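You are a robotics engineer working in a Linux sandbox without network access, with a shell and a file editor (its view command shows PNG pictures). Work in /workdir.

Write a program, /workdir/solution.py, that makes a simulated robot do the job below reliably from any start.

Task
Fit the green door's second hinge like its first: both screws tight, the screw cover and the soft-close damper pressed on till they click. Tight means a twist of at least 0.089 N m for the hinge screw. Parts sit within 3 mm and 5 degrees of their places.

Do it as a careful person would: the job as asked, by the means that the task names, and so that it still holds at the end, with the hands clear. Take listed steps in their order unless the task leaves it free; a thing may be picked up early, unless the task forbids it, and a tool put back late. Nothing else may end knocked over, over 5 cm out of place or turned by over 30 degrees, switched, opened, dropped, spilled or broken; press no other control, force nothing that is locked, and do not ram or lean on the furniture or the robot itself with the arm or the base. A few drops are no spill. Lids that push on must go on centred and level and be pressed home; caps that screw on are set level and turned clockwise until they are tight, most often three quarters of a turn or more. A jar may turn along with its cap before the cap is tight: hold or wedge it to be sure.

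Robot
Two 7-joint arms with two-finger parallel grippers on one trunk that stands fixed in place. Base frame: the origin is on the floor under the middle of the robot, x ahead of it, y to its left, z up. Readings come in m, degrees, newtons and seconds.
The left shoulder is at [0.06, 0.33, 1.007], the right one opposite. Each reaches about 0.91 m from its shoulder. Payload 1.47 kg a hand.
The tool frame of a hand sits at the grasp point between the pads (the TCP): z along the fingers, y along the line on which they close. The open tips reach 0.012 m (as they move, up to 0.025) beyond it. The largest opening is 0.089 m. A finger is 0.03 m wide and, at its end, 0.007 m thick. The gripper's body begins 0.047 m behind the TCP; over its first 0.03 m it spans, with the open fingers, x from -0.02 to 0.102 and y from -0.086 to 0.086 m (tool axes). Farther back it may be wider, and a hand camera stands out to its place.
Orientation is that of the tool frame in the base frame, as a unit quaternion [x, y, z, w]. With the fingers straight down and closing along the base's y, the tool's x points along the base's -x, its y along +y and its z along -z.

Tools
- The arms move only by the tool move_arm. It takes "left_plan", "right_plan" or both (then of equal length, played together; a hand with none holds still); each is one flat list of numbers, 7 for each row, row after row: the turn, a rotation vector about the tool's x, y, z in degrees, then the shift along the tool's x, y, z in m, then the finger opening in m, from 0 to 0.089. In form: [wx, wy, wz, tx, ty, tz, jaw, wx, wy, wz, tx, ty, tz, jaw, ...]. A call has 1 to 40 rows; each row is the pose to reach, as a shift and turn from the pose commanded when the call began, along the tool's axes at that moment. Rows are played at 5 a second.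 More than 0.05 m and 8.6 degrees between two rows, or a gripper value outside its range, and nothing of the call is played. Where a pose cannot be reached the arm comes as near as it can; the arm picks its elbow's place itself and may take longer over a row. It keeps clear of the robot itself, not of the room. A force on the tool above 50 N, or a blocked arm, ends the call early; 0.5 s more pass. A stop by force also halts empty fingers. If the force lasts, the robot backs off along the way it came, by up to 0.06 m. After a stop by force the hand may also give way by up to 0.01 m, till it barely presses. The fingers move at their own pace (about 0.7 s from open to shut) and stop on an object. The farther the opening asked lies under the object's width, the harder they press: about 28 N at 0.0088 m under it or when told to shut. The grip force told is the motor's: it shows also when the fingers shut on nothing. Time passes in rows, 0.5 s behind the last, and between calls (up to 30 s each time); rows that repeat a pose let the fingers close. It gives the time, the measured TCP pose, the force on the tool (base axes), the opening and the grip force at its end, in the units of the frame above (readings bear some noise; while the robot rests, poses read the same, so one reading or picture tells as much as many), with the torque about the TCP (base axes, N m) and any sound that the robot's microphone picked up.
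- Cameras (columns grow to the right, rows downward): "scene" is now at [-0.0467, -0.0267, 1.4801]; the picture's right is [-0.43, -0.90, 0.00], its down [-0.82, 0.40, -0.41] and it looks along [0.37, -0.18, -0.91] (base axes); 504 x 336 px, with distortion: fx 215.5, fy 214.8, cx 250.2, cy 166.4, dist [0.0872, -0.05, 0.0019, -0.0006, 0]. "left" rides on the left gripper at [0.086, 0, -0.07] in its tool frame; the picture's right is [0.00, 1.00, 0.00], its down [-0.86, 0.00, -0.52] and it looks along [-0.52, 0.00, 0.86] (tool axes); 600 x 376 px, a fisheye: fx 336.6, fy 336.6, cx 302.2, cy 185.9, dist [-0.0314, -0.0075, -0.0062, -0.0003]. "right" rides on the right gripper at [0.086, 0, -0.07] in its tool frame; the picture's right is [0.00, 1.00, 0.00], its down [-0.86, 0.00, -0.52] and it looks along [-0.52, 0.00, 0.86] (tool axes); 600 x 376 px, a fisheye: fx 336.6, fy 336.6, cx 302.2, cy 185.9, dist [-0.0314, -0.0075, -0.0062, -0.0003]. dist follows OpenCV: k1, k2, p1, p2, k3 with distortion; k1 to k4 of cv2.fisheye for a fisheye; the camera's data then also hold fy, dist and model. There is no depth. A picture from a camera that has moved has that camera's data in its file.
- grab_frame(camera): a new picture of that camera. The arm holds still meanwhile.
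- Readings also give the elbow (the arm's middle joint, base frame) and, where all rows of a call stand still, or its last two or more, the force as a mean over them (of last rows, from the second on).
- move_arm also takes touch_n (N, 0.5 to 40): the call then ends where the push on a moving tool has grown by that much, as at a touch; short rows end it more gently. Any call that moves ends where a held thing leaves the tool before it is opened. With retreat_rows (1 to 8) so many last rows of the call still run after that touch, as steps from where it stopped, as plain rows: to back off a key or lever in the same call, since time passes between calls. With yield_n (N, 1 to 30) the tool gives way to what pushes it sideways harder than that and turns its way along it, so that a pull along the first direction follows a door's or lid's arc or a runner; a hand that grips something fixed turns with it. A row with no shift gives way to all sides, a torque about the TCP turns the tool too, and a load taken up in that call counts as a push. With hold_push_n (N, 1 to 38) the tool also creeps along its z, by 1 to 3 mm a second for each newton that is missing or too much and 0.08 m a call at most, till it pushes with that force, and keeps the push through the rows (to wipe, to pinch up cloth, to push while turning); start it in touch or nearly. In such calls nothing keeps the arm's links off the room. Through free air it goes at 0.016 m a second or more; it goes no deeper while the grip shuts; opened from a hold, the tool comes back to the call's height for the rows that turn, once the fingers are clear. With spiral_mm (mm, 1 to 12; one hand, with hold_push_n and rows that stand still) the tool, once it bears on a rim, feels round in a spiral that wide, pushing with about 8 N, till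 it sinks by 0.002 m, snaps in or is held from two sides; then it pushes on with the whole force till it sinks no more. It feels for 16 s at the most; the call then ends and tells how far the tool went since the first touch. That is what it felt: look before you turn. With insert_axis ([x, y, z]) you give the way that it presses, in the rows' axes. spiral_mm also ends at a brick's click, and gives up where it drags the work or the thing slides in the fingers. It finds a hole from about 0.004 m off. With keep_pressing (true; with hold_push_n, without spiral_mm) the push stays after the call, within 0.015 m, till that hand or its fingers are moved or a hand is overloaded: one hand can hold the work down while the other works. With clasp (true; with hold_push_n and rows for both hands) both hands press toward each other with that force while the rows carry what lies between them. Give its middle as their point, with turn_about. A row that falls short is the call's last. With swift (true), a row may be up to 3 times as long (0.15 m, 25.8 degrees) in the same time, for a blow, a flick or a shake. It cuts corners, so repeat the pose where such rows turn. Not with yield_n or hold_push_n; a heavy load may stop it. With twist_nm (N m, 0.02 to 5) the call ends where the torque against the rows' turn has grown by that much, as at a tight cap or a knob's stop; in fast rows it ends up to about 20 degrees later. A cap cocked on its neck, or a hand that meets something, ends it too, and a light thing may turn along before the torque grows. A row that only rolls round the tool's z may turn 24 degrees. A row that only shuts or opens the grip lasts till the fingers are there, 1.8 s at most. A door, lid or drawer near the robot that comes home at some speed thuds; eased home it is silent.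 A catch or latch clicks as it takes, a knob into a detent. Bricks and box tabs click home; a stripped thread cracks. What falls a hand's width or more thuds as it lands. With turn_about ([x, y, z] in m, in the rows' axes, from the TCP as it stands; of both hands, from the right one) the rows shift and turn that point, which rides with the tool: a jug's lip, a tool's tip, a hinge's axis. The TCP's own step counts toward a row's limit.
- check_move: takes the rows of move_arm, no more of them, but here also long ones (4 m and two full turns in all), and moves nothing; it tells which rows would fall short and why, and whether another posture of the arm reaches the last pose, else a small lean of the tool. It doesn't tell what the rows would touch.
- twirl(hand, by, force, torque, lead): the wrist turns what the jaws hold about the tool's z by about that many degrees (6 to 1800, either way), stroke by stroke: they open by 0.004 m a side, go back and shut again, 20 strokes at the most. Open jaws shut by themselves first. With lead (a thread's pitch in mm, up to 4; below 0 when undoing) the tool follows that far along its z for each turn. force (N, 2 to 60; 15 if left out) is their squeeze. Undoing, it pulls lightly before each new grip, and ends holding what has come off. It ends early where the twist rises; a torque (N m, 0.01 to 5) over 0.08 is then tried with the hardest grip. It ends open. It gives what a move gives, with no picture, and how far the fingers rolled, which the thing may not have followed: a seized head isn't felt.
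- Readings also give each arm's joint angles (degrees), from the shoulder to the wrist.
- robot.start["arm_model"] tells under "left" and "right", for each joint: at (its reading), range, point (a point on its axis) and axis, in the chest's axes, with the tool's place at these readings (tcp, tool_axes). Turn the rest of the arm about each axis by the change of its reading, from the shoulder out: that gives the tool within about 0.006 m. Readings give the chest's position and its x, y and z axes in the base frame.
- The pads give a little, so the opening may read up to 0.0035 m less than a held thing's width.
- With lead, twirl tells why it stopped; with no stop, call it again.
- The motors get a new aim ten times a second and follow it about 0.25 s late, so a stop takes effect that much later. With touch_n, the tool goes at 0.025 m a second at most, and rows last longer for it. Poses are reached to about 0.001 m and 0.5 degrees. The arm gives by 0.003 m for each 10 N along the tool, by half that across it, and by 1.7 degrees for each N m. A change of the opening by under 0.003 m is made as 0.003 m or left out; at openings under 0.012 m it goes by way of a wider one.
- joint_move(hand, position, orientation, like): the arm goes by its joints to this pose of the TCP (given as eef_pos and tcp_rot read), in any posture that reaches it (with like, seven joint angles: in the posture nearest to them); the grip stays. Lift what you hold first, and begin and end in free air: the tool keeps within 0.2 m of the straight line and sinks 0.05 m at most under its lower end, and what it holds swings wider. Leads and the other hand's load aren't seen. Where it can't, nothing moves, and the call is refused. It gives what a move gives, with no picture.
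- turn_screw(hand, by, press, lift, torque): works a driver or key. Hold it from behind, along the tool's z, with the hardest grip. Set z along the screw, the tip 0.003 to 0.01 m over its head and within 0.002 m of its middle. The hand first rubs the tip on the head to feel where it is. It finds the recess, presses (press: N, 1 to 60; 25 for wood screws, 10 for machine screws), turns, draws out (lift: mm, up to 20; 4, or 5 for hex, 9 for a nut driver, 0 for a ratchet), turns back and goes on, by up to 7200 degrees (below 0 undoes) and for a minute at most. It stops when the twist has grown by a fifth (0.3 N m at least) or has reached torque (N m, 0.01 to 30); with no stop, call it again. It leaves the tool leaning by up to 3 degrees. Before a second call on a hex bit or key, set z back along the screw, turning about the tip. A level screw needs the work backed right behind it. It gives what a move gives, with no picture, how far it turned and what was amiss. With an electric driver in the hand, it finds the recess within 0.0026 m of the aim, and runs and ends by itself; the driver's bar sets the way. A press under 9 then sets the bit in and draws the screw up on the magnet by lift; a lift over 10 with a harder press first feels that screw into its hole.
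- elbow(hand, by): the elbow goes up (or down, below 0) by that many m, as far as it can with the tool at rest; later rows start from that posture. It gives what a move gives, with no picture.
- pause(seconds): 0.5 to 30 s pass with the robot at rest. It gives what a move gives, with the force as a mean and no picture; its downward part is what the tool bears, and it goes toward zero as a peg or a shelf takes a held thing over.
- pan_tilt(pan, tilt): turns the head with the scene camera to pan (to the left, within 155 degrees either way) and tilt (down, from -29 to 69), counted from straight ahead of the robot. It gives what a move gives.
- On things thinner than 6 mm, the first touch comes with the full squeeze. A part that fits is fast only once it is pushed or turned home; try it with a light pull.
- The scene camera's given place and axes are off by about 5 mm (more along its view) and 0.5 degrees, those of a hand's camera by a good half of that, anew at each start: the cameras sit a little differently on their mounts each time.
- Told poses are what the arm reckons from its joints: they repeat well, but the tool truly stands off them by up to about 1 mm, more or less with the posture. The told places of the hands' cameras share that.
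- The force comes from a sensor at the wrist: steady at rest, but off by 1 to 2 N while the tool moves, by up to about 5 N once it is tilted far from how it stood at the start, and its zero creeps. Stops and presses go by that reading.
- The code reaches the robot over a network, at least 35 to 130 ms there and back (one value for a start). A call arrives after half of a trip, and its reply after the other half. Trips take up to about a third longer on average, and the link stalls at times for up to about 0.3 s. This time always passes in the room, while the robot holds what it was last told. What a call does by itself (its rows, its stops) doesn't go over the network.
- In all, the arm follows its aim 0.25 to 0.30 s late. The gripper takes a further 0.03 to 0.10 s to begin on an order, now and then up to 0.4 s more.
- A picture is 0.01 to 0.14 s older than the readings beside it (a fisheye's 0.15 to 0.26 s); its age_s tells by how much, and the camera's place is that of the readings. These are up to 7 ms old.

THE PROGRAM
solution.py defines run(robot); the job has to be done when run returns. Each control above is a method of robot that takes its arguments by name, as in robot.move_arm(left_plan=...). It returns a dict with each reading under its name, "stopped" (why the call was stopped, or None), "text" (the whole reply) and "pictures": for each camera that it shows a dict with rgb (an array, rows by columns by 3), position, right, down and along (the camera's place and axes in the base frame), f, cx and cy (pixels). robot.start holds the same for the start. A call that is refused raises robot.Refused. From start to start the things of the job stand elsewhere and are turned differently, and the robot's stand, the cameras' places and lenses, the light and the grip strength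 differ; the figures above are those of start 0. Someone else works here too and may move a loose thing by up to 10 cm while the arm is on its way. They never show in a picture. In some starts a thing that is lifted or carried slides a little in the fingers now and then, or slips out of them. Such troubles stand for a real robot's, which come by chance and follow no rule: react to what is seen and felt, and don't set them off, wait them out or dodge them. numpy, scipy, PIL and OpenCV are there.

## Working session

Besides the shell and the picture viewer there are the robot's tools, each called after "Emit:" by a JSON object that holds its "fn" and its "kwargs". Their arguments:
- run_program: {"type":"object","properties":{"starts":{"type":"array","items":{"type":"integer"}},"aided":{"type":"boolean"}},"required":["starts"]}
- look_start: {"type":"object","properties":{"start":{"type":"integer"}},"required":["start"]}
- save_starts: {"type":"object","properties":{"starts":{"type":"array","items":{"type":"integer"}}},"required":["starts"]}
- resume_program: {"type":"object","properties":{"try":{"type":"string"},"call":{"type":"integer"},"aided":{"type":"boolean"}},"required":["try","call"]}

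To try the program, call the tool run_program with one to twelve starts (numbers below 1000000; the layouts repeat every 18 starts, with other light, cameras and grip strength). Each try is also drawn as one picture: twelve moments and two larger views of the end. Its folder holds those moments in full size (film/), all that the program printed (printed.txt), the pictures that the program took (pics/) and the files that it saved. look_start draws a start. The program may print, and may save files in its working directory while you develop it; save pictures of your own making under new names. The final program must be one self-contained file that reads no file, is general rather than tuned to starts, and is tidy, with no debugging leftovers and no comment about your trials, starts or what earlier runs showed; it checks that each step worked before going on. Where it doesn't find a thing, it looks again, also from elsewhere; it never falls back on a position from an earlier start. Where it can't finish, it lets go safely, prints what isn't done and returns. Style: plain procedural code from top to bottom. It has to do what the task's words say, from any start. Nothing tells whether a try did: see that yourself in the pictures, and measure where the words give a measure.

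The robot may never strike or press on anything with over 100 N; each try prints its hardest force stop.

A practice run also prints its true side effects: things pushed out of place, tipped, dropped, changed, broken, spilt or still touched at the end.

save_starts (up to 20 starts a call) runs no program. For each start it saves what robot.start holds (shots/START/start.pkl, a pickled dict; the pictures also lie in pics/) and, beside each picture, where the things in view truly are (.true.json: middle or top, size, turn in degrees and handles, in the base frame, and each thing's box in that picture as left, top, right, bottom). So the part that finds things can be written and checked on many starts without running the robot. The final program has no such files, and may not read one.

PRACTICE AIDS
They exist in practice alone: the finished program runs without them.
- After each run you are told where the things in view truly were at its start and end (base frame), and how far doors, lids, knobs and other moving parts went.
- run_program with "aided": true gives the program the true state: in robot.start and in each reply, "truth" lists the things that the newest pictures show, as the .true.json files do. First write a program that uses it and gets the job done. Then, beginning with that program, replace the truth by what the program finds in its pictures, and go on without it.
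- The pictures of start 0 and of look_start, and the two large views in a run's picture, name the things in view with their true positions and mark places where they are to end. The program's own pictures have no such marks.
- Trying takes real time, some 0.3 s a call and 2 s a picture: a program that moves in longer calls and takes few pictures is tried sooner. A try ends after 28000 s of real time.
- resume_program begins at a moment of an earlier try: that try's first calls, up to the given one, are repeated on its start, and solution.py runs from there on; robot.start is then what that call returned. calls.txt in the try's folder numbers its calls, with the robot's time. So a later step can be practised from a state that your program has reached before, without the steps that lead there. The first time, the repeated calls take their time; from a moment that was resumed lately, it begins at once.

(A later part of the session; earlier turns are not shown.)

```bash
cd /workdir; cat src/25_models.py src/30_search.py src/40_motion.py
```

```text
# ---------------------------------------------------------------- the parts (mm)

NOMINAL_MOUNT = shift(0.086, 0.0, -0.07) @ turn("y", -31.15) @ turn("z", 90)

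# Hinge: origin in the middle of the cup, level with the flange's underside; x toward the screws, the arm at -x.
HINGE = model(
    [box_edges(-71.4, -20.3, -8, 8, 8.6, 20.95), rectangle(-49.6, -37.55, -3.5, 3.5, 20.95), arc((-61.56, 0, 20.95), 3, weight=0.3),
     arc((0, 0, 2), 18.9, 90, 270), line((-4.5, -4.2, 10.85), (-4.5, 4.2, 10.85), 0.5), line((-0.4, -8.4, 2), (-0.4, 8.4, 2), 0.5)]
    + [edge for s in (1, -1) for edge in (
        line((17.9, s * 5, 2), (17.9, s * 30, 2)), line((2.2, s * 31, 2), (17.1, s * 31, 2)), line((1.4, s * 19.5, 2), (1.4, s * 30.2, 2)),
        arc((9.5, s * 22.5, 2), 2.9), line((-19.8, s * 5.2, 10.85), (-5.5, s * 5.2, 10.85), 0.5), line((-14, s * 8.4, 2), (-0.9, s * 8.4, 2), 0.5))],
    [(-71.4, -20.3, -8, 8, 8.6, 20.95), (-26, -4.5, -5.2, 5.2, 3.5, 10.85), (1.4, 17.9, -31, 31, 0, 2),
     (-13.3, 13.3, -13.3, 13.3, -11.5, 2), (-17, 17, -8, 8, -11.5, 2), (-8, 8, -17, 17, -11.5, 2)])

# Damper: origin under the middle of its body, level with the skirts' lower ends; x along the plunger.
DAMPER = model(
    [box_edges(-15.16, 15.16, -10.58, 10.58, 9.9, 21.33), arc((28.14, 0, 15.6), 4.5, axis=0, weight=0.5)]
    + [line((-13.5, s * 10.63, 0), (13.5, s * 10.63, 0), 0.5) for s in (1, -1)]
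    + [line((a * 14.26, s * w, 0.8), (a * 14.26, s * w, 8.4), 0.5) for s in (1, -1) for a in (1, -1) for w in (10.63, 8.45)],
    [(-15.16, 15.16, -10.58, 10.58, 9.9, 21.33), (-14.26, 14.26, 8.45, 10.63, 0, 11), (-14.26, 14.26, -10.63, -8.45, 0, 11),
     (14, 28.14, -3.4, 3.4, 12.2, 19)], [((16.2, 0, 15.6), (27.1, 0, 15.6), 4.5)])

# Cover: origin in the middle of its underside, long side along y.
COVER = model([box_edges(-8.25, 8.25, -30.75, 30.75, 1.2, 10)], [(-8.25, 8.25, -30.75, 30.75, 0, 10)])

# Screw: origin under the head, x toward the point.
SCREW = model(
    [arc((x, 0, 0), radius, axis=0, weight=weight, spacing=1) for x, radius, weight in
     ((0, 4.45, 0.7), (-4, 3.75, 0.7), (-4, 2.55, 0.45), (12, 2.07, 0.5))],
    [(-4.1, 0, -3.1, 3.1, -3.1, 3.1), (-2.3, 0, -4.4, 4.4, -1.6, 1.6), (-2.3, 0, -1.6, 1.6, -4.4, 4.4), (0, 12, -1.7, 1.7, -1.7, 1.7)],
    [((0.5, 0, 0), (11.7, 0, 0), 2.3), ((-2.6, 0, 0), (0, 0, 0), 4.45)])

# Door: origin in the middle of the empty bore on the top face, x away from the hinge edge, the first hinge at y = 160.
CLAMPS = [(90.5, 150.5, -94, -64, -22, 6), (90.5, 150.5, 224, 254, -22, 6)]
DOOR = model(
    [rectangle(-22.5, 180.5, -68, 228, 0, 0.5, spacing=4), arc((0, 0, 0), 17.3, weight=1.5)]
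    + [arc((9.5, s * 22.5, 0), 2.3, weight=2) for s in (1, -1)] + [rectangle(*c[:4], c[5], 0.5, spacing=4) for c in CLAMPS],
    [(-22.5, 180.5, -68, 228, -22, 0), (-25, 183, -70.5, 230.5, -22, -18)])
DOOR_FITTINGS = model([], [(-71.4, -20, 152, 168, 8.6, 21), (-56.2, -12.9, 149.4, 170.6, 11.9, 33.3),
                           (-20, 17.6, 141, 179, 0, 11), (1.4, 17.6, 129, 191, 0, 11.7)] + CLAMPS)

# The two wooden holders on the bench: origin in the middle of the top face.
RACK = model([rectangle(-14, 14, -40, 40, 0)] + [arc((0, s * 20, 0), 2.55) for s in (1, -1)], [(-14, 14, -40, 40, -16, 0)])
CUP_BLOCK = model([rectangle(-28, 28, -32, 32, 0), arc((0, 0, 0), 17.85)], [(-28, 28, -32, 32, -18, 0)])

# The wide open fingers in the tool frame.
FINGERS = model([edge for s in (1, -1) for edge in (
    line((-10, s * 44.6, 11), (10, s * 44.6, 11), 0.4), line((-15, s * 44.72, 5), (-15, s * 44.72, -24), 0.4),
    line((16, s * 51.3, 7), (16, s * 51.3, -1), 0.4), line((9, s * 57.45, -3), (9, s * 57.45, -12), 0.4),
    line((15, s * 47.3, 10.86), (15, s * 50.8, 10.86), 0.4))])

# Driver: origin at the bit's tip, z up the shaft, the way bar along x with its red end out at -x.
DRIVER = model(
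    [box_edges(-31, 20.2, -3.8, 3.8, 98, 107, spacing=0.7)] + [edge for a in (1, -1) for edge in (
        *(line((-12, a * 20.95, z), (12, a * 20.95, z)) for z in (126, 190)),
        *(line((x, a * 20.95, 127), (x, a * 20.95, 189), 0.7) for x in (13, -13)),
        *(line((a * 1.5, b * 2.1, 220.7), (a * 1.5, b * 5.7, 220.7), 1, 0.7) for b in (1, -1)),
        *(line((b * 2.1, a * 1.5, 220.7), (b * 5.7, a * 1.5, 220.7), 1, 0.7) for b in (1, -1)))],
    [(-20.75, 20.75, -15, 15, 118, 214.5), (-15, 15, -20.75, 20.75, 118, 214.5), (-19, 19, -19, 19, 114, 218.5),
     (-15, 15, -15, 15, 112, 220.5), (-13, 13, -13, 13, 86, 112), (-31, 20.2, -3.8, 3.8, 98, 107), (-3, 3, -3, 3, 0, 86)],
    [rod for a in (14.75, -14.75) for b, z in ((14.75, 118.3), (-14.75, 214.5)) for rod in (
        ((a, b, 118), (a, b, 213), 6), ((a, -14, z), (a, 14, z), 6), ((-14, a, z), (14, a, z), 6))])

# The driver's block: origin in the middle of the top face.
TOOL_BLOCK = model([box_edges(-35, 35, -52.5, 52.5, -70, 0, spacing=3), arc((0, 0, 0), 4.2, weight=2, spacing=1)],
                   [(-35, 35, -52.5, 52.5, -70, 0)])

# Room to keep off, in the door's axes: the leaflet that leans behind the door and the label feeder beside it.
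KEEP_OFF = model([], [(x, 400, -210, 310, -22, z) for x, z in ((185, 45), (235, 105), (280, 170), (325, 245))]
                 + [(-22, 112, 348, 432, -22, 42)])

# The gripper's body, its camera and the wrist in the tool frame.
HAND_BODY = model([], [(-38, 38, -56, 56, -170, -50), (30, 110, -22, 22, -125, -55), (-58, 0, -20, 20, -135, -88),
                       (-50, 50, -50, 50, -240, -170)])

SHAPES = {"door": DOOR, "fittings": DOOR_FITTINGS, "keep off": KEEP_OFF, "rack": RACK, "cup block": CUP_BLOCK,
          "tool block": TOOL_BLOCK, "driver": DRIVER, "hinge": HINGE, "damper": DAMPER, "cover": COVER,
          "first screw": SCREW, "second screw": SCREW}
SCREWS = ("first screw", "second screw")
LOOSE_PARTS = ("hinge", "damper", "cover") + SCREWS

# The parts' places in the hinge's axes.
SEATS = {"hinge": np.eye(4), "cover": shift(0.0095, 0, 0.00175), "damper": shift(-0.041, 0, 0.0119)}
HOLES = [shift(0.0095, side * 0.0225, 0.002) @ turn("y", 90) for side in (-1, 1)]

# ---------------------------------------------------------------- searching the pictures

def open_pixels(view, shape, above):
    """A picture that is 1 where the view is free of the fingers and of the known things that rise above a height."""
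    free = np.zeros(view["rgb"].shape[:2], np.uint8)
    free[3:-3, 3:-3] = 1
    for boxes, pose in screens(view, shape):
        if top_of({"boxes": boxes}, pose) > above:
            for box in grown(boxes, 0.001):
                pixels = project(view, apply(pose, box_points(box, 0.02)))
                cv2.fillConvexPoly(free, cv2.convexHull(pixels.round().astype(np.int32)), 0)
    return cv2.erode(free, np.ones((5, 5), np.uint8)).astype(np.float32)


def around(place, reach):
    return place[0] - reach, place[0] + reach, place[1] - reach, place[1] + reach


def level_grid(area, cell, height):
    xs, ys = np.arange(area[0], area[1], cell), np.arange(area[2], area[3], cell)
    return np.stack(np.meshgrid(xs, ys, [height], indexing="ij"), -1)[:, :, 0]


def from_above(view, grid, cell):
    """The picture laid out on a level grid, smoothed to the grid's fineness, and the pixels that it came from."""
    pixels = project(view, grid)
    coarse = 0.45 * cell * view["f"] / max(lens_pose(view)[2, 3] - grid[0, 0, 2], 0.03)
    return sample(cv2.GaussianBlur(view["tone"], (0, 0), coarse), pixels), pixels


def edge_maps(views, masks, grid, cell):
    """For eight directions: how clearly the views agree on an edge that runs that way at each spot of a level grid."""
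    total, seen = np.zeros((8,) + grid.shape[:2], np.float32), np.full(grid.shape[:2], 0.5, np.float32)
    for view, mask in zip(views, masks):
        image, pixels = from_above(view, grid, cell)
        free, level = sample(mask, pixels), np.linalg.norm(image, axis=2) + 25.0
        a, b = cv2.Sobel(image, -1, 0, 1, scale=0.125), cv2.Sobel(image, -1, 1, 0, scale=0.125)
        aa, ab, bb = ((p * q).sum(2) / level ** 2 for p, q in ((a, a), (a, b), (b, b)))
        across = [np.sqrt(np.maximum(aa * np.sin(t) ** 2 - ab * np.sin(2 * t) + bb * np.cos(t) ** 2, 0))
                  for t in np.arange(8, dtype=np.float32) * np.float32(np.pi / 8)]
        for k in range(8):
            strength = 1 - np.exp(-np.maximum(across[k] - 1.2 * across[k - 4] - 0.006, 0) / 0.035)
            total[k] += free * cv2.dilate(strength, cv2.getStructuringElement(cv2.MORPH_CROSS, (3, 3)))
        seen += free
    return total / seen


def top_edges(shape, rest, count=90):
    """Up to `count` samples of the edges that a model in this resting pose shows from above, in the bench's axes."""
    edges = outline(shape, apply(inv(rest), rest[:3, 3] + [0, 0, 5.0]))
    edges = np.c_[apply(rest, edges[:, :3]), edges[:, 3:6] @ rest[:3, :3].T, edges[:, 6]]
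    edges = edges[(edges[:, 6] >= 0.5) & (np.abs(edges[:, 5]) < 0.6)]
    return edges[np.unique(np.linspace(0, len(edges) - 1, count).astype(int))]


def search(shape, rests, views, area, cell, turns, count=4):
    """Tries a model at every spot of an area, in each resting pose and turn. Returns the likeliest poses."""
    top, storey, maps = top_of(shape, rests[0]), 3 * cell, {}
    masks = [open_pixels(view, shape, top) for view in views]
    size = level_grid(area, cell, top).shape[:2]
    best, choice, tried = np.zeros(size, np.float32), np.zeros(size, int), []
    for rest in rests:
        edges = top_edges(shape, rest)
        middle = (edges[:, :3].max(0) + edges[:, :3].min(0)) / 2 * [1, 1, 0]
        levels = np.round((edges[:, 2] - top) / storey).astype(int)
        for level in set(levels) - set(maps):
            maps[level] = edge_maps(views, masks, level_grid(area, cell, top + level * storey), cell)
        rim = int(np.linalg.norm(edges[:, :2] - middle[:2], axis=1).max() / cell) + 2
        padded = {level: np.pad(maps[level], ((0, 0), (rim, rim), (rim, rim))) for level in set(levels)}
        for degrees in turns:
            spin = turn("z", degrees) @ shift(*-middle)
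            offsets = np.round(apply(spin, edges[:, :3])[:, :2] / cell).astype(int) + rim
            bins = np.round((np.degrees(np.arctan2(edges[:, 4], edges[:, 3])) + degrees) / 22.5).astype(int) % 8
            score = np.zeros(size, np.float32)
            for (i, j), level, k in zip(offsets, levels, bins):
                score += padded[level][k, i:i + size[0], j:j + size[1]]
            score /= len(edges)
            choice[score > best] = len(tried)
            best = np.maximum(best, score)
            tried.append(spin @ rest)
    peaks = np.argwhere((best == ndimage.maximum_filter(best, 5)) & (best > 0.05))
    peaks = peaks[np.argsort(-best[tuple(peaks.T)])[:count]]
    return [shift(area[0] + i * cell, area[2] + j * cell) @ tried[choice[i, j]] for i, j in peaks]


def specks(views, area, height, count=8):
    """The spots of a level where most views show something small on a plain ground, the strongest first."""
    grid, layers = level_grid(area, MM, height), []
    for view in views:
        image, pixels = from_above(view, grid, MM)
        ground = cv2.medianBlur(image.astype(np.uint8), 21).astype(np.float32)
        odd = np.linalg.norm(image - ground, axis=2) / (np.linalg.norm(ground, axis=2) + 25.0)
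        free = sample(open_pixels(view, None, height), pixels)
        share = cv2.GaussianBlur(free, (0, 0), 2.5)
        layers.append(np.where(share > 0.6, cv2.GaussianBlur(odd * free, (0, 0), 2.5) / np.maximum(share, 0.6), np.inf))
    layers = np.sort(layers, axis=0)
    seen = np.isfinite(layers).sum(0)
    strength = np.where(seen > 1, np.take_along_axis(layers, (seen // 3)[None], 0)[0], 0.0)
    peaks = np.argwhere((strength == ndimage.maximum_filter(strength, 17)) & (strength > 0.03))
    spots = grid[tuple(peaks[np.argsort(-strength[tuple(peaks.T)])].T)]
    return [spot for spot in spots if room_at(spot[None], columns=False) > 0.002][:count]


def glitter(views, screw):
    """How much more fine light and shade the pictures show within a screw's outline than round it (0 to 1)."""
    rims = [apply(screw, np.vstack([arc((x, 0, 0), radius, axis=0)[:, :3] for x in ends]))
            for ends, radius in (((-3.5, 0), 4.2), ((0, 12), 2.1))]
    marks = []
    for view in views:
        free, body = open_pixels(view, SCREW, screw[2, 3] - 0.002) > 0, np.zeros(view["rgb"].shape[:2], np.uint8)
        for rim in rims:
            cv2.fillConvexPoly(body, cv2.convexHull(project(view, rim).round().astype(np.int32)), 1)
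        fineness = view["f"] * MM / np.linalg.norm(lens_pose(view)[:3, 3] - screw[:3, 3])
        away = cv2.distanceTransform(1 - body, cv2.DIST_L2, 3) / fineness
        inner, ring = free & (body > 0), free & (away > 3) & (away < 7)
        if inner.sum() > max(10, 0.6 * body.sum()) and ring.sum() > 0.5 * inner.sum():
            smooth = cv2.GaussianBlur(view["tone"], (0, 0), 1.5 * fineness)
            busy = np.minimum(np.linalg.norm(view["tone"] - smooth, axis=2) / (np.linalg.norm(smooth, axis=2) + 25) / 0.15, 1)
            marks.append(busy[inner].mean() - busy[ring].mean())
    return float(np.median(marks)) if marks else 0.0


def resting_poses(name, floor):
    """How a thing can lie on a level at this height."""
    if name == "hinge":
        tilts = np.radians([19, 9, -1, -12])
        return [shift(z=floor + 0.0115 * np.cos(t) + 0.0175 * abs(np.sin(t))) @ turn("y", -np.degrees(t)) for t in tilts]
    if name in SCREWS:
        return [shift(z=floor + 0.0041) @ turn("y", 12.5)]
    return [shift(z=floor - SHAPES[name]["boxes"][:, 0, 2].min())]


def surest(fits):
    return max(fits, key=lambda fit: fit[1], default=(np.eye(4), 0.0))


def best_fit(shape, views, guesses, freedom, reaches=(5, 4, 3, 2, 1.5, 1.5)):
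    return surest(fit_pose(shape, views, guess, freedom, reaches) for guess in guesses)


def best_lie(name, views, guesses):
    """The best fit of a thing at rest from these guesses, and how sure it is."""
    if name in SCREWS:
        stands = bool(guesses) and abs(guesses[0][2, 0]) > 0.8
        pose, share = best_fit(SCREW, views, guesses, (0.5, 2, 2, 0.1, 0.7, 0.7) if stands else (2, 2, 0.5, 0.1, 0.7, 10), (3, 2, 1.5, 1.5))
        return pose, 0.55 * (share + glitter(views, pose)) if share else 0.0
    return best_fit(SHAPES[name], views, guesses, (3, 3, 3, 6, 6, 4) if name == "hinge" else (3, 3, 0.7, 0.5, 0.5, 4))


def locate(name, views, area, floor):
    """The best pose of a thing that rests on this level within the area, and how sure it is."""
    shape, rests = SHAPES[name], resting_poses(name, floor)
    if name not in SCREWS:
        guesses = search(shape, rests, views, area, 0.0015, range(0, 360 if name in ("hinge", "damper") else 180, 4))
        return best_lie(name, views, guesses + [guess @ turn("z", 180) for guess in guesses[:2] if name == "damper"])
    lying = search(shape, rests, views, area, 0.0006, range(0, 360, 12), 3)
    lying += [turn_about(guess, [0.004, 0, 0], 180) for guess in lying]
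    # It takes views from several sides to tell a screw that stands on its head from one that lies.
    standing = [shift(*apply(guess, [-0.001, 0, 0])[:2], floor + 0.004) @ turn("y", -90) for guess in lying if len(views) > 1]
    return surest([best_lie(name, views, lying), best_lie(name, views, standing)])


def turn_about(pose, point, degrees):
    """The pose turned about the vertical through one of its own points."""
    centre = apply(pose, point)
    return shift(*centre) @ turn("z", degrees) @ shift(*-centre) @ pose

# ---------------------------------------------------------------- moving the arms

def note(reply, *hands):
    """Keeps a reply as the last reading. The hands named are taken to be commanded to where they now are."""
    STATE["reading"] = reply
    STATE["heard"] += str(reply.get("heard") or "")
    STATE["aim"].update({hand: tool_pose(hand) for hand in hands})
    return reply


def tool_pose(hand):
    reading = STATE["reading"]
    return frame(reading[hand + "_eef_pos"], Rotation.from_quat(reading[hand + "_tcp_rot"]).as_matrix())


def opening(hand):
    return float(STATE["reading"][hand + "_gripper_width"])


def facing_of(pose):
    """The heading that the camera's side has once the tool's lean is taken out."""
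    lean = Rotation.align_vectors([[0, 0, -1.0]], [pose[:3, 2]])[0]
    return heading(lean.apply(pose[:3, 0]))


def twist_of(hand, pose):
    """About what the last joint has to give for this pose: 0 with the camera facing away from the shoulder."""
    wrist = apply(pose, [0, 0, -0.22])
    return wrap(heading(wrist - SHOULDER[hand]) - facing_of(pose))


def swing(hand, start, end):
    """The turn about the vertical from one pose to the other that keeps the last joint off its end stops."""
    bearings = [heading(apply(pose, [0, 0, -0.22]) - SHOULDER[hand]) for pose in (start, end)]
    return wrap(bearings[1] - bearings[0]) - (twist_of(hand, end) - twist_of(hand, start))


def between(hand, start, end, stride=0.04, degrees=8.0):
    """Evenly spaced poses from start (left out) to end."""
    spin = swing(hand, start, end)
    if abs(wrap(spin)) < 30 and apart(start, end) < 0.05 and abs(spin) > 320:
        spin = wrap(spin)
    lean = Rotation.from_matrix((inv(turn("z", spin) @ start) @ end)[:3, :3]).as_rotvec()
    way = end[:3, 3] - start[:3, 3]
    count = int(np.ceil(max(1, np.linalg.norm(way) / stride, (abs(spin) + np.degrees(np.linalg.norm(lean))) / degrees)))
    return [frame(start[:3, 3] + t * way, (turn("z", t * spin) @ start @ nudge(np.r_[0, 0, 0, t * lean]))[:3, :3])
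            for t in np.arange(1, count + 1) / count]


def rows_for(hand, poses, jaw):
    start, rows = inv(STATE["aim"][hand]), []
    for pose in poses:
        step = start @ pose
        rows += [*Rotation.from_matrix(step[:3, :3]).as_rotvec(degrees=True), *step[:3, 3], jaw]
    return [float(value) for value in rows]


def check_hold(hand):
    if hand in STATE["held"] and (abs(opening(hand) - STATE["width"][hand]) > 0.0025 or "left the tool" in str(STATE["reading"]["stopped"])):
        raise Slip(f"the {STATE['held'][hand][0]} has slipped in the {hand} hand")


def play(robot, hand, poses, jaw=None, **options):
    """Sends the hand through these poses. Returns the last reply."""
    if jaw is not None:
        STATE["jaw"][hand] = float(np.clip(jaw, 0.0, OPEN))
    for first in range(0, len(poses), 38):
        leg = poses[first:first + 38]
        reply = note(robot.move_arm(**{hand + "_plan": rows_for(hand, leg, STATE["jaw"][hand])}, **options), hand)
        check_hold(hand)
        if reply["stopped"]:
            break
        distance, angle = miss(hand, leg[-1])
        if distance < 0.0015 and angle < 1.5 and "hold_push_n" not in options:
            # The arm lands with some scatter about its command, so only a part of the miss is believed.
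            STATE["aim"][hand] = leg[-1] @ nudge(0.3 * as_six(inv(leg[-1]) @ tool_pose(hand)))
    return STATE["reading"]


def miss(hand, goal):
    error = inv(goal) @ tool_pose(hand)
    return np.linalg.norm(error[:3, 3]), angle_of(error)


def move(robot, hand, *stops, jaw=None, stride=0.04, rest=1, **options):
    """Moves in straight legs through the stops. Tells whether the hand got there."""
    poses = [STATE["aim"][hand]]
    for stop in stops:
        poses += between(hand, poses[-1], stop, stride)
    reply = play(robot, hand, poses[1:] + poses[-1:] * rest, jaw, **options)
    distance, angle = miss(hand, stops[-1])
    return not reply["stopped"] and distance < 0.004 and angle < 2.0


def set_jaw(robot, hand, jaw):
    play(robot, hand, [STATE["aim"][hand]] * 2, jaw)
    return opening(hand)


def look(robot, hand):
    picture = robot.grab_frame(camera=hand)["pictures"][hand]
    return make_view(picture, hand, tool_pose(hand), opening(hand), [STATE["held"][hand]] if hand in STATE["held"] else [])


def take_posture(robot, hand, pose):
    """Goes by the joints into the plain posture: elbow up, and never swung in behind the trunk."""
    sign = 1 if hand == "right" else -1
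    inward = sign * heading(pose[:3, 3] - SHOULDER[hand])
    like = [max(inward, 10), -20, min(inward - 10, 0), 120, 0, 75, sign * twist_of(hand, pose)]
    note(robot.joint_move(hand=hand, position=pose[:3, 3].tolist(), like=[float(v) for v in like],
                          orientation=Rotation.from_matrix(pose[:3, :3]).as_quat().tolist()), hand)
```

```bash
cd /workdir; cat src/50_world.py
```

```text
# ---------------------------------------------------------------- keeping clear of things

def room_at(points, things=None, columns=True):
    """The least distance from the points to the known things. With `columns` the space under a thing counts as taken."""
    room = 0.1
    for name, pose in (STATE["things"] if things is None else things).items():
        boxes, local = SHAPES[name]["boxes"].copy(), apply(inv(pose), points)
        if columns and pose[2, 2] > 0.7:
            boxes[:, 0, 2] = -1.0
        near = ((local > boxes[:, 0].min(0) - room) & (local < boxes[:, 1].max(0) + room)).all(1)
        room = min(room, box_distance(boxes, local[near]).min(initial=room))
    return room


def hand_points(*jaws, held=None):
    """Points over the fingers at these openings, over the gripper's body with 8 mm to spare, and over a held thing."""
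    points = [box_points(box, 0.008 if k > 3 else 0.005) for jaw in jaws for k, box in enumerate(finger_boxes(jaw))]
    points += [box_points(box, 0.022) for box in grown(HAND_BODY["boxes"], 0.008)]
    if held:
        points += [apply(held[1], box_points(box, 0.008)) for box in SHAPES[held[0]]["boxes"]]
    return np.vstack(points)


def at_height(pose, height):
    return shift(z=height - pose[2, 3]) @ pose


def arrive(robot, hand, *stops, **options):
    """Moves through free air, with a second go for what a long way leaves over; anything but a clean arrival is a setback."""
    there = move(robot, hand, *stops, **options)
    if not STATE["reading"]["stopped"] and miss(hand, stops[-1])[0] > 0.0025:
        there = move(robot, hand, stops[-1])
    if not there:
        raise Setback(f"the {hand} hand did not get there: {STATE['reading']['stopped'] or 'out of reach'}")


def cruise(robot, hand, goal):
    """Takes an empty hand up and, high above the bench, by its joints to over the goal, or as near as it reaches up there."""
    outward = (goal[:3, 3] - SHOULDER[hand]) * [1, 1, 0]
    over = shift(*unit(outward) * min(0.0, 0.55 - np.linalg.norm(outward))) @ at_height(goal, CRUISE)
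    if tool_pose(hand)[2, 3] < CRUISE - 0.01:
        move(robot, hand, at_height(tool_pose(hand), CRUISE), rest=0)
    try:
        take_posture(robot, hand, over)
    except robot.Refused:
        arrive(robot, hand, over)


def travel(robot, hand, goal, jaw=None):
    """Takes the hand across to the goal at the least height that clears the things on the way."""
    if hand not in STATE["held"] and (miss(hand, goal)[0] > 0.15 or abs(swing(hand, tool_pose(hand), goal)) > 50):
        cruise(robot, hand, goal)
    start, points = tool_pose(hand), hand_points(opening(hand), jaw or opening(hand), held=STATE["held"].get(hand))
    needed = np.clip(max(room_at(apply(start, points)), room_at(apply(goal, points))) - 0.002, 0.003, 0.012)
    for height in np.arange(goal[2, 3], 1.2, 0.012):
        over = [at_height(start, height), at_height(goal, height)]
        way = between(hand, *over, stride=0.02) + between(hand, start, over[0], 0.02) * int(height < start[2, 3])
        if all(room_at(apply(pose, points)) > needed for pose in way):
            break
    if height > start[2, 3] + 0.001 and jaw is not None:
        arrive(robot, hand, over[0])
    stops = [over[0]] * int(abs(height - start[2, 3]) > 0.001) + [over[1]] * int(height > goal[2, 3])
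    arrive(robot, hand, *stops, goal, jaw=jaw, rest=2)


def park(robot, hand):
    """Takes an empty hand up and out to the side."""
    side = np.sign(SHOULDER[hand][1])
    place = upright((0.38, side * 0.56, CRUISE), side * 35)
    if tilt_of(tool_pose(hand)) > 45:
        move(robot, hand, tool_pose(hand) @ shift(0.05, 0, -0.17))
    if miss(hand, place)[0] > 0.02:
        cruise(robot, hand, place)


def give_way_to(robot, hand):
    park(robot, HANDS[1 - HANDS.index(hand)])


def strain(hand, tool):
    """A cost for how awkward a tool pose is for an arm; infinite where it is out of its easy range."""
    outward = unit((tool[:3, 3] - SHOULDER[hand]) * [1, 1, 0])
    wrist = apply(tool, [0, 0, -0.247]) - 0.076 * outward - SHOULDER[hand]
    span, twist, lean = np.linalg.norm(wrist), abs(twist_of(hand, tool)), np.degrees(np.arcsin(tool[:3, 2] @ outward))
    if not 0.13 < span < 0.625 or twist > 158 or lean > 20 or tilt_of(tool) > 30:
        return np.inf
    return (twist / 130) ** 4 + (span / 0.56) ** 8 + (0.17 / span) ** 6 + (tilt_of(tool) / 20) ** 2


# ---------------------------------------------------------------- finding the things

# Stops for pictures (hand, x, y, facing): in the base frame, from the driver, and from the door's bore.
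HIGH_LOOKS = (("left", 0.40, 0.16, 0), ("left", 0.40, 0.0, -90),
              ("right", 0.40, -0.26, 0), ("right", 0.40, -0.06, 90), ("right", 0.34, -0.18, 155))
DRIVER_LOOKS = (("right", -0.10, 0.04, 150), ("right", -0.02, 0.09, 90), ("right", -0.03, 0.0, 0))
LOW_LOOKS = (("right", -0.11, -0.13, 155), ("right", -0.11, 0.10, 180), ("left", -0.11, -0.06, 180), ("left", -0.11, 0.20, -165))
FURTHER_LOOKS = (("right", -0.10, -0.21, 20), ("right", -0.07, -0.05, 90), ("right", -0.07, 0.06, 0), ("right", 0.04, 0.03, 120),
                 ("left", -0.06, 0.10, -90), ("left", -0.07, 0.26, 0), ("left", -0.08, 0.30, 90), ("left", 0.04, 0.12, -120))


def look_round(robot, looks, origin, height):
    """Takes a picture from each stop (hand, x, y, facing) that is clear and can be reached."""
    views = []
    for hand, x, y, facing in looks:
        stop = upright((origin[0] + x, origin[1] + y, height), facing)
        while room_at(apply(stop, hand_points(OPEN))) < 0.015:
            stop = shift(z=0.02) @ stop
        give_way_to(robot, hand)
        try:
            travel(robot, hand, stop, OPEN)
        except Setback as setback:
            print(setback)
        views.append(look(robot, hand))
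    return views


def search_area(floor):
    """The part of the bench, or of the door's face, on which loose things may lie."""
    x, y = STATE["things"]["door"][:2, 3]
    return (x - 0.203, x + 0.18, y - 0.266, y + 0.38) if floor == STATE["bench"] else (x - 0.02, x + 0.178, y - 0.066, y + 0.226)


def set_door(door):
    STATE["things"].update({"door": door, "fittings": door, "keep off": door})
    STATE["bench"] = door[2, 3] - 0.022


def colour_share(views, points, channel):
    """For each point, the share of the views that show it strongly red (0), green (1) or blue (2)."""
    votes, seen = np.zeros(points.shape[:-1]), np.full(points.shape[:-1], 0.5)
    for view in views:
        pixels = project(view, points)
        colour = sample(view["tone"], pixels)
        votes += inside_picture(view, pixels) & (colour[..., channel] > 1.3 * np.delete(colour, channel, -1).max(-1) + 8)
        seen += inside_picture(view, pixels)
    return votes / seen


def find_driver(robot, views):
    """Finds the blue driver in these views, looks at it from nearer by and measures it and its block."""
    things, bench = STATE["things"], STATE["bench"]
    things.pop("driver", None), things.pop("tool block", None)
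    grids = np.array([level_grid((0.25, 0.7, -0.48, 0.45), 0.004, bench + height) for height in (0.13, 0.16, 0.19, 0.215)])
    blue = cv2.GaussianBlur(colour_share(views, grids, 2).mean(0), (0, 0), 3)
    spot = grids[0].reshape(-1, 3)[blue.argmax()]
    views = views + look_round(robot, DRIVER_LOOKS, spot, CRUISE)
    guesses = search(DRIVER, [shift(z=bench + 0.006)], views, around(spot, 0.03), 0.001, range(-45, 45, 5), 3)
    driver, share = best_fit(DRIVER, views, [guess @ turn("z", a) for guess in guesses for a in (0, 90)], (2, 2, 1, 0.7, 0.7, 6))
    if share > SURE:
        ends = apply(driver, [[[side * x, 0, 0.105] for x in (0.022, 0.025, 0.028)] for side in (-1, 1)])
        things["driver"] = driver @ turn("z", 180 * colour_share(views, ends, 0).mean(1).argmax())
        guesses = [shift(*driver[:2, 3], bench + 0.07) @ turn("z", heading(driver[:3, 0]) + a) for a in (0, -7, 7, -14, 14)]
        things["tool block"] = best_fit(TOOL_BLOCK, views, guesses, (1, 1, 0.5, 0.2, 0.2, 4))[0]
        print("driver", round(share, 2), colour_share(views, ends, 0).mean(1), show(things["driver"]), show(things["tool block"]))


def lies_on_door(pose):
    local = apply(inv(STATE["things"]["door"]), pose[:3, 3])
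    return local[2] > -0.004 and (local[:2] > DOOR["boxes"][0, 0, :2]).all() and (local[:2] < DOOR["boxes"][0, 1, :2]).all()


def floor_under(pose):
    return STATE["things"]["door"][2, 3] if lies_on_door(pose) else STATE["bench"]


def see_loose(name, view):
    """Measures a loose part again, where it was or nearby. Returns its pose and how sure that is."""
    start = STATE["things"][name]
    area = np.array(around(start[:3, 3], 0.03 if name in SCREWS else 0.085))
    area[0] = max(area[0], min(search_area(STATE["bench"])[0], start[0, 3] - 0.01))
    fits = [best_lie(name, [view], [start]), locate(name, [view], area, floor_under(start))]
    return max(fits, key=lambda fit: fit[1] - 0.1 * (fits[0][1] > SURE and apart(fit[0], start) > 0.015))


def find_screw(views, floor):
    """The surest screw that rests on a level and is not yet known, as (pose, share)."""
    fits = [locate(SCREWS[0], views, around(spot, 0.015), floor) for spot in specks(views, search_area(floor), floor + 0.003)]
    along = [[-0.003, 0, 0], [0.004, 0, 0], [0.011, 0, 0]]
    return surest(fit for fit in fits if room_at(apply(fit[0], along), columns=False) > 0.001)


def likely_poses(name):
    """Where a part may be without lying flat: as it was last known, or loosely in its place."""
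    door = STATE["things"]["door"]
    poses = [STATE["things"][name]] if name in STATE["things"] else []
    if name in SCREWS:
        return poses + [shift(z=0.009) @ door @ hole for hole, other in zip(HOLES, SCREWS) if other not in STATE["fitted"]]
    if name in SEATS and (name == "hinge" or "hinge" in STATE["fitted"]):
        return poses + [shift(z=lift) @ door @ SEATS[name] for lift in (0.0, 0.003, 0.008)]
    return poses


def find_part(name, views, hints):
    """The surest pose of a thing: where it is expected, on the bench or on the door's face."""
    taken = [STATE["things"][other] for other in SCREWS if other in STATE["things"] and name in SCREWS]
    fits = [best_lie(name, views, [hint]) for hint in hints]
    fits = [fit for fit in fits if all(apart(fit[0], pose) > 0.005 for pose in taken)]
    for floor in (STATE["bench"], STATE["things"]["door"][2, 3]):
        if surest(fits)[1] < 0.56:
            pose, share = find_screw(views, floor) if name in SCREWS else locate(name, views, search_area(floor), floor)
            fits.append((pose, share * (floor == STATE["bench"] or lies_on_door(pose))))
    print("found", name, *(round(fit[1], 2) for fit in fits), show(surest(fits)[0]))
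    return surest(fits)


def find_parts(robot, names, views=()):
    """Searches for these things, the screws last; with more and more views where some are missing or doubtful."""
    things, views, hints = STATE["things"], list(views), {name: likely_poses(name) for name in names}
    for name in names:
        things.pop(name, None)
    for looks, height, needed in (((), 0, 0.45), (LOW_LOOKS, 0.92, 0.45), (FURTHER_LOOKS, 0.90, SURE), (FURTHER_LOOKS, 1.0, SURE)):
        views += look_round(robot, looks, things["door"][:2, 3], height)
        for name in [name for name in names if name not in things and views]:
            pose, share = find_part(name, views, hints[name])
            if share > needed:
                things[name] = pose
            elif name not in SCREWS:
                break
        if all(name in things for name in names):
            return
    raise Setback("not to be seen: " + ", ".join(name for name in names if name not in things))


def survey(robot):
    """Finds the door, the driver and all parts, and calibrates the hands' cameras on the way."""
    for hand in HANDS:
        park(robot, hand)
    views = []
    for aside in (0.0, -0.1, 0.1):
        views += look_round(robot, HIGH_LOOKS, (0.0, aside), CRUISE)
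        calibrate(views, None, (20, 14, 10, 7, 4, 2))
        guess = search(DOOR, [shift(z=0.762)], views, (0.2, 0.8, -0.45, 0.45), 0.002, range(-40, 41, 2), 1)[0]
        door = calibrate(views, guess, (10, 7, 5, 3, 2, 1.5))
        if fit_pose(DOOR, views, door, [1] * 6, (1.5,))[1] > 0.5:
            set_door(door)
            find_driver(robot, views)
        if "driver" in STATE["things"]:
            views += look_round(robot, LOW_LOOKS, door[:2, 3], 0.92)
            set_door(calibrate(views, door, (4, 3, 2, 1.5, 1.5)))
            return find_parts(robot, ("rack", "cup block") + LOOSE_PARTS, views)
    raise Setback("the door or the driver is not to be seen")
```

```bash
cd /workdir; cat src/60_pick.py
```

```text
# ---------------------------------------------------------------- picking parts up and laying them down

def pinch(tips, spin, lean, width, roll=0):
    """A tool pose in a part's axes: the middle of the finger tips at `tips` (mm), closed on this width (mm)."""
    return (shift(*np.multiply(tips, MM)) @ turn("z", spin) @ FLIP @ turn("y", lean) @ turn("x", roll)
            @ shift(z=-tip_reach(width * MM) - (0.016 * np.sin(np.radians(abs(lean))) if tips[2] < 3 else 0)))


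def grips(name):
    """The ways to take a part: (tool pose in its axes, width in mm, cost, whether the part can be fitted from it)."""
    if name == "hinge":
        return [(pinch((x, 0, z), spin, lean, 16, roll), 16, abs(x + 40) / 15 + abs(z - 6) / 6 + spin / 200 + abs(roll) / 3, True)
                for x in (-40, -48, -57) for z in (6, 10.5) for spin in (0, 180) for lean in (0, 9, -9, 18, -18) for roll in (0, 7, -7)]
    if name == "damper":
        return ([(pinch((x, 0, z), spin, lean, 21.2), 21.2, abs(x) / 8 + (z - 8) / 8 + spin / 400 + abs(lean) / 15, True)
                 for x in (0, -7, 7) for z in (8, 13) for spin in (0, 180) for lean in (0, 12, -12, 22, -22)]
                + [(pinch((6.5, y, 8), spin, lean, 43.3), 43.3, 1 + abs(y) / 10, False)
                   for y in (0, -10, 10) for spin in (90, -90) for lean in (0, 15, -15)])
    if name == "cover":
        return ([(pinch((x, 0, 2), spin, 0, 61.4), 61.4, abs(x) / 6, True) for x in (0, -4, 4, -8, 8) for spin in (0, 180)]
                + [(pinch((0, y, 2), spin, lean, 16.2, roll), 16.2, abs(y) / 25 + abs(roll) / 3, False)
                   for y in (0, -12, 12, -24, 24, -34, 34) for spin in (90, -90) for lean in (0, 12, -12) for roll in (0, 7, -7)])
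    level = turn("y", -12.5)
    return ([(level @ pinch((x, 0, abs(roll) / 5 - 4.1), spin, 0, 5, roll), 4.6 if x > 15 else 9, abs(x - 19.5) / 30 + abs(roll) / 4,
              (x, spin, roll) == (19.5, 180, 0)) for x in (19.5, 9, 2, -5, -12) for spin in (0, 180) for roll in (0, 7, -7) if x < 15 or not roll]
            + [(level @ pinch((4, 0, abs(roll) / 5 - 4.1), spin, 0, 16, roll) @ shift(x * MM), 16.5, 3 + abs(x) / 10 + abs(roll) / 4 + 2 * (spin % 90 > 0), False)
               for x in (0, -6, 6, -11, 11) for spin in range(0, 360, 18) if spin % 180 for roll in (0, 7, -7)])


def seats_of(name):
    """The poses in which a part is to end; the cover may face either way."""
    if name in SCREWS:
        return []
    seat = STATE["things"]["door"] @ SEATS[name]
    return [seat, seat @ turn("z", 180)] if name == "cover" else [seat]


def grip_options(name, pose, things):
    """The better grips that the hands can take on a part lying so among these things, the best first."""
    if name in SCREWS and abs(pose[2, 0]) > 0.8:
        return []
    ways, options, floor = [], [], floor_under(pose)
    things = {other: place for other, place in things.items() if other != "door" or not lies_on_door(pose)}
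    for grip, width, cost, fits in grips(name):
        for hand in HANDS:
            then = min((strain(hand, seat @ grip) for seat in seats_of(name)), default=0.0 if hand == "left" else np.inf)
            final = fits and then < np.inf
            ways.append({"cost": cost + strain(hand, pose @ grip) + (then if final else 8.0), "hand": hand, "grip": grip,
                         "tool": pose @ grip, "width": width * MM, "final": final})
    for way in sorted(ways, key=lambda way: way["cost"]):
        if way["cost"] >= min((option["cost"] + 1.5 for option in options), default=np.inf):
            break
        for play in (0.0094, 0.005) if name in SCREWS else (0.014, 0.007):
            jaw = max(way["width"] + play, 0.0125)
            points = apply(way["tool"], hand_points(jaw, way["width"]))
            room = room_at(points, things)
            if room > 0.001 and points[:, 2].min() > floor + (-0.001 if name in SCREWS else 0.001):
                options.append({**way, "cost": way["cost"] + 0.004 / room + 0.004 / play, "jaw": jaw})
    return sorted(options, key=lambda option: option["cost"])


def others_than(*names):
    return {other: pose for other, pose in STATE["things"].items() if other not in names}


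def choose_grip(name, before=None):
    """The best grip on a part as it lies now; the one chosen before is kept unless another is clearly better."""
    options = grip_options(name, STATE["things"][name], others_than(name))
    if not options:
        raise Setback(f"there is no room to take the {name}")
    same = [option for option in options if before and option["hand"] == before["hand"]
            and angle_of(inv(option["tool"]) @ before["tool"]) < 30 and option["cost"] < options[0]["cost"] + 1.5]
    return (same or options)[0]


def approach(robot, name):
    """Brings a hand to just above a part, looking at the part on the way. Returns the grip to take."""
    things, choice, confirmed = STATE["things"], None, False
    for _ in range(4):
        choice = choose_grip(name, choice)
        hand = choice["hand"]
        give_way_to(robot, hand)
        for lift in (0.075, 0.03):
            travel(robot, hand, shift(z=lift) @ choice["tool"], choice["jaw"])
            known, (pose, share) = things[name], see_loose(name, look(robot, hand))
            print(name, "seen", round(share, 2), show(pose))
            if share > SURE or (share > 0.2 and apart(pose, known) < 0.002):
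                things[name] = pose
            elif not confirmed:
                # Either it is gone or this view of it is poor: views from elsewhere settle that.
                find_parts(robot, [name])
                confirmed = apart(things[name], known) < 0.003
                break
            before, choice = choice, choose_grip(name, choice)
            if choice["hand"] != hand or angle_of(inv(choice["tool"]) @ before["tool"]) > 30:
                break
        else:
            return choice
    raise Setback(f"the {name} cannot be found steadily")


def feel_down(robot, hand, goal, touch, beyond=0.002, stride=0.004):
    """Goes down to a little beyond the goal or to the first touch. Returns how high above the goal the hand ends."""
    for _ in range(2):
        height = tool_pose(hand)[2, 3]
        move(robot, hand, shift(z=-beyond) @ goal, stride=stride, touch_n=touch)
        left = tool_pose(hand)[2, 3] - goal[2, 3]
        if left < 0.001 or height - tool_pose(hand)[2, 3] < 0.001:
            break
    return left


def grasp(robot, hand, name, grip, width, slack=0.0025):
    """Shuts the fingers on a part, which turns it square to the pads. Where they do not meet its width they open again."""
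    jaw = STATE["jaw"][hand]
    if not max(width - slack, 0.003) < set_jaw(robot, hand, 0.0) < width + 0.0025:
        set_jaw(robot, hand, jaw)
        raise Setback(f"the fingers did not get the {name}")
    across, pads = grip[:3, np.abs(grip[1, :3]).argmax()], shift(z=0.02)
    squared = frame(rotation=Rotation.align_vectors([[0, np.sign(across[1]), 0]], [across])[0].as_matrix())
    STATE["things"].pop(name, None)
    STATE["held"][hand], STATE["width"][hand] = (name, pads @ squared @ inv(pads) @ grip), opening(hand)


def take(robot, name):
    """Picks a part up. Returns the grip."""
    choice = approach(robot, name)
    hand, tool = choice["hand"], choice["tool"]
    arrive(robot, hand, shift(z=0.02) @ tool, jaw=choice["jaw"])
    if feel_down(robot, hand, tool, 2.5, 0.003 if name in SCREWS else 0.0) > 0.002:
        raise Setback(f"the fingers met something on their way to the {name}")
    if name in SCREWS:
        # The tips rise a little as they shut; pressed down, they do not ride over the shank.
        play(robot, hand, [STATE["aim"][hand]] * 6, hold_push_n=3.5)
    grasp(robot, hand, name, inv(choice["grip"]), choice["width"], 0.015 if name in SCREWS else 0.0025)
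    arrive(robot, hand, shift(z=0.012) @ tool_pose(hand))
    return choice


def let_go(robot, hand, play=0.012, lift=0.035):
    """Opens a little and lifts the hand off what it held."""
    name, grip = STATE["held"].pop(hand)
    pose = tool_pose(hand) @ grip
    set_jaw(robot, hand, opening(hand) + play)
    STATE["things"][name] = pose
    arrive(robot, hand, shift(z=lift) @ tool_pose(hand))


def with_hinge_fitted(things):
    """The things as they will stand once the hinge is in its bore."""
    return {**things, "hinge": STATE["things"]["door"]}


def open_spots(hand):
    """Spots on the bench in front of the door, the most open first."""
    door, here = STATE["things"]["door"], tool_pose(hand)[:3, 3]
    crowd = [STATE["things"], with_hinge_fitted(STATE["things"])]
    spots = [apply(door, [x, y, -0.02]) for x in np.arange(-0.15, -0.06, 0.015) for y in np.arange(-0.14, 0.3, 0.015)]
    return sorted(spots, key=lambda spot: 0.03 * np.linalg.norm(spot - here) - min(0.06, *(room_at(spot[None], things) for things in crowd)))


def lay_down(robot, hand):
    """Lays the held part in an open spot, turned so that it is easy to take for fitting."""
    name, grip = STATE["held"][hand]
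    later = STATE["things"] if name == "hinge" else with_hinge_fitted(STATE["things"])
    rest = resting_poses(name, STATE["bench"])[0]
    centre = shift(*-apply(rest, SHAPES[name]["boxes"].mean((0, 1))) * [1, 1, 0])
    points = hand_points(opening(hand) + 0.012, held=(name, grip))
    for spot in open_spots(hand)[:24]:
        poses = [shift(*spot[:2]) @ turn("z", degrees) @ centre @ rest for degrees in range(0, 360, 30)]
        rated = [(strain(hand, pose @ inv(grip)) + options[0]["cost"], k) for k, pose in enumerate(poses)
                 if strain(hand, pose @ inv(grip)) < np.inf and room_at(apply(pose @ inv(grip), points)) > 0.005
                 for options in [grip_options(name, pose, later)] if options and options[0]["final"]]
        if rated:
            tool = poses[min(rated)[1]] @ inv(grip)
            break
    else:
        spot = open_spots(hand)[0]
        tool = upright((*spot[:2], 1.0), heading(spot - SHOULDER[hand]))
    tool = shift(z=STATE["bench"] - apply(tool, points)[:, 2].min()) @ tool
    travel(robot, hand, shift(z=0.016) @ tool)
    feel_down(robot, hand, tool, 2.5, 0.003, 0.002)
    let_go(robot, hand)


def loose_parts():
    return [name for name in LOOSE_PARTS if name not in STATE["fitted"]]


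def rake_strokes(name):
    """The strokes with which the inside of one finger, leaning, can push a screw: (cost, hand, first pose, last pose)."""
    screw, things, points, strokes = STATE["things"][name], others_than(name), hand_points(OPEN), []
    height = floor_under(screw) + (0.0105 if screw[2, 0] > 0.8 else 0.0035 if lies_on_door(screw) else 0.0015)
    head = apply(screw, [-0.002, 0, 0])
    for facing, side, aside in itertools.product(range(0, 360, 15), (1, -1), (0.0, 0.007, -0.007, 0.013, -0.013)):
        tool = upright((0, 0, 0), facing) @ turn("x", side * 28)
        way, edge = unit(tool[:3, 2] * [1, 1, 0]), apply(tool, [aside, side * OPEN / 2, tip_reach(OPEN)])
        tool = shift(*(head - edge)[:2], height - apply(tool, points)[:, 2].min()) @ tool
        first, effort = shift(*-0.018 * way) @ tool, {hand: strain(hand, tool) for hand in HANDS}
        if min(effort.values()) < np.inf and room_at(apply(first, points), things) > 0.0012:
            free = itertools.takewhile(lambda far: room_at(apply(tool, points) + far * way, things, False) > 0.0012, np.arange(-0.01, 0.016, 0.004))
            far, hand = max(free, default=-0.018), min(effort, key=effort.get)
            gain = min(room_at([head + (far + 0.008) * way], things), 0.02) + far - 0.3 * abs(aside)
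            strokes += [(effort[hand] - 400 * gain, hand, first, shift(*far * way) @ tool)] * int(far > 0)
    return strokes


def rake(robot, name):
    """Pushes a screw over where it stands on its head, or out of a place where it cannot be taken."""
    strokes = rake_strokes(name)
    if not strokes:
        raise Setback(f"there is no room to get at the {name}")
    _, hand, first, last = min(strokes, key=lambda stroke: stroke[0])
    give_way_to(robot, hand)
    travel(robot, hand, shift(z=0.02) @ first, OPEN)
    rise = shift(z=max(feel_down(robot, hand, first, 2.5, 0.0), 0.0))
    move(robot, hand, rise @ last, stride=0.003, touch_n=4)
    arrive(robot, hand, shift(z=0.002) @ rise @ first, shift(z=0.04) @ first, stride=0.01)
    find_parts(robot, [name])


def make_room(robot, name):
    """Where no grip on a part is free, moves the loose part away that is in the way, or else rakes a screw out."""
    things = STATE["things"]
    if name in SCREWS and things[name][2, 0] > 0.8:
        rake(robot, name)
    if not grip_options(name, things[name], others_than(name)):
        for other in [other for other in loose_parts() if other != name]:
            if grip_options(name, things[name], others_than(name, other)) and grip_options(other, things[other], others_than(other)):
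                return lay_down(robot, take(robot, other)["hand"])
        if name in SCREWS:
            rake(robot, name)


def fetch(robot, name):
    """Picks a part up with a grip from which it can be fitted, laying it elsewhere first if need be. Returns the hand."""
    for _ in range(3):
        make_room(robot, name)
        choice = take(robot, name)
        if choice["final"]:
            return choice["hand"]
        lay_down(robot, choice["hand"])
    raise Setback(f"the {name} cannot be taken the right way")
```

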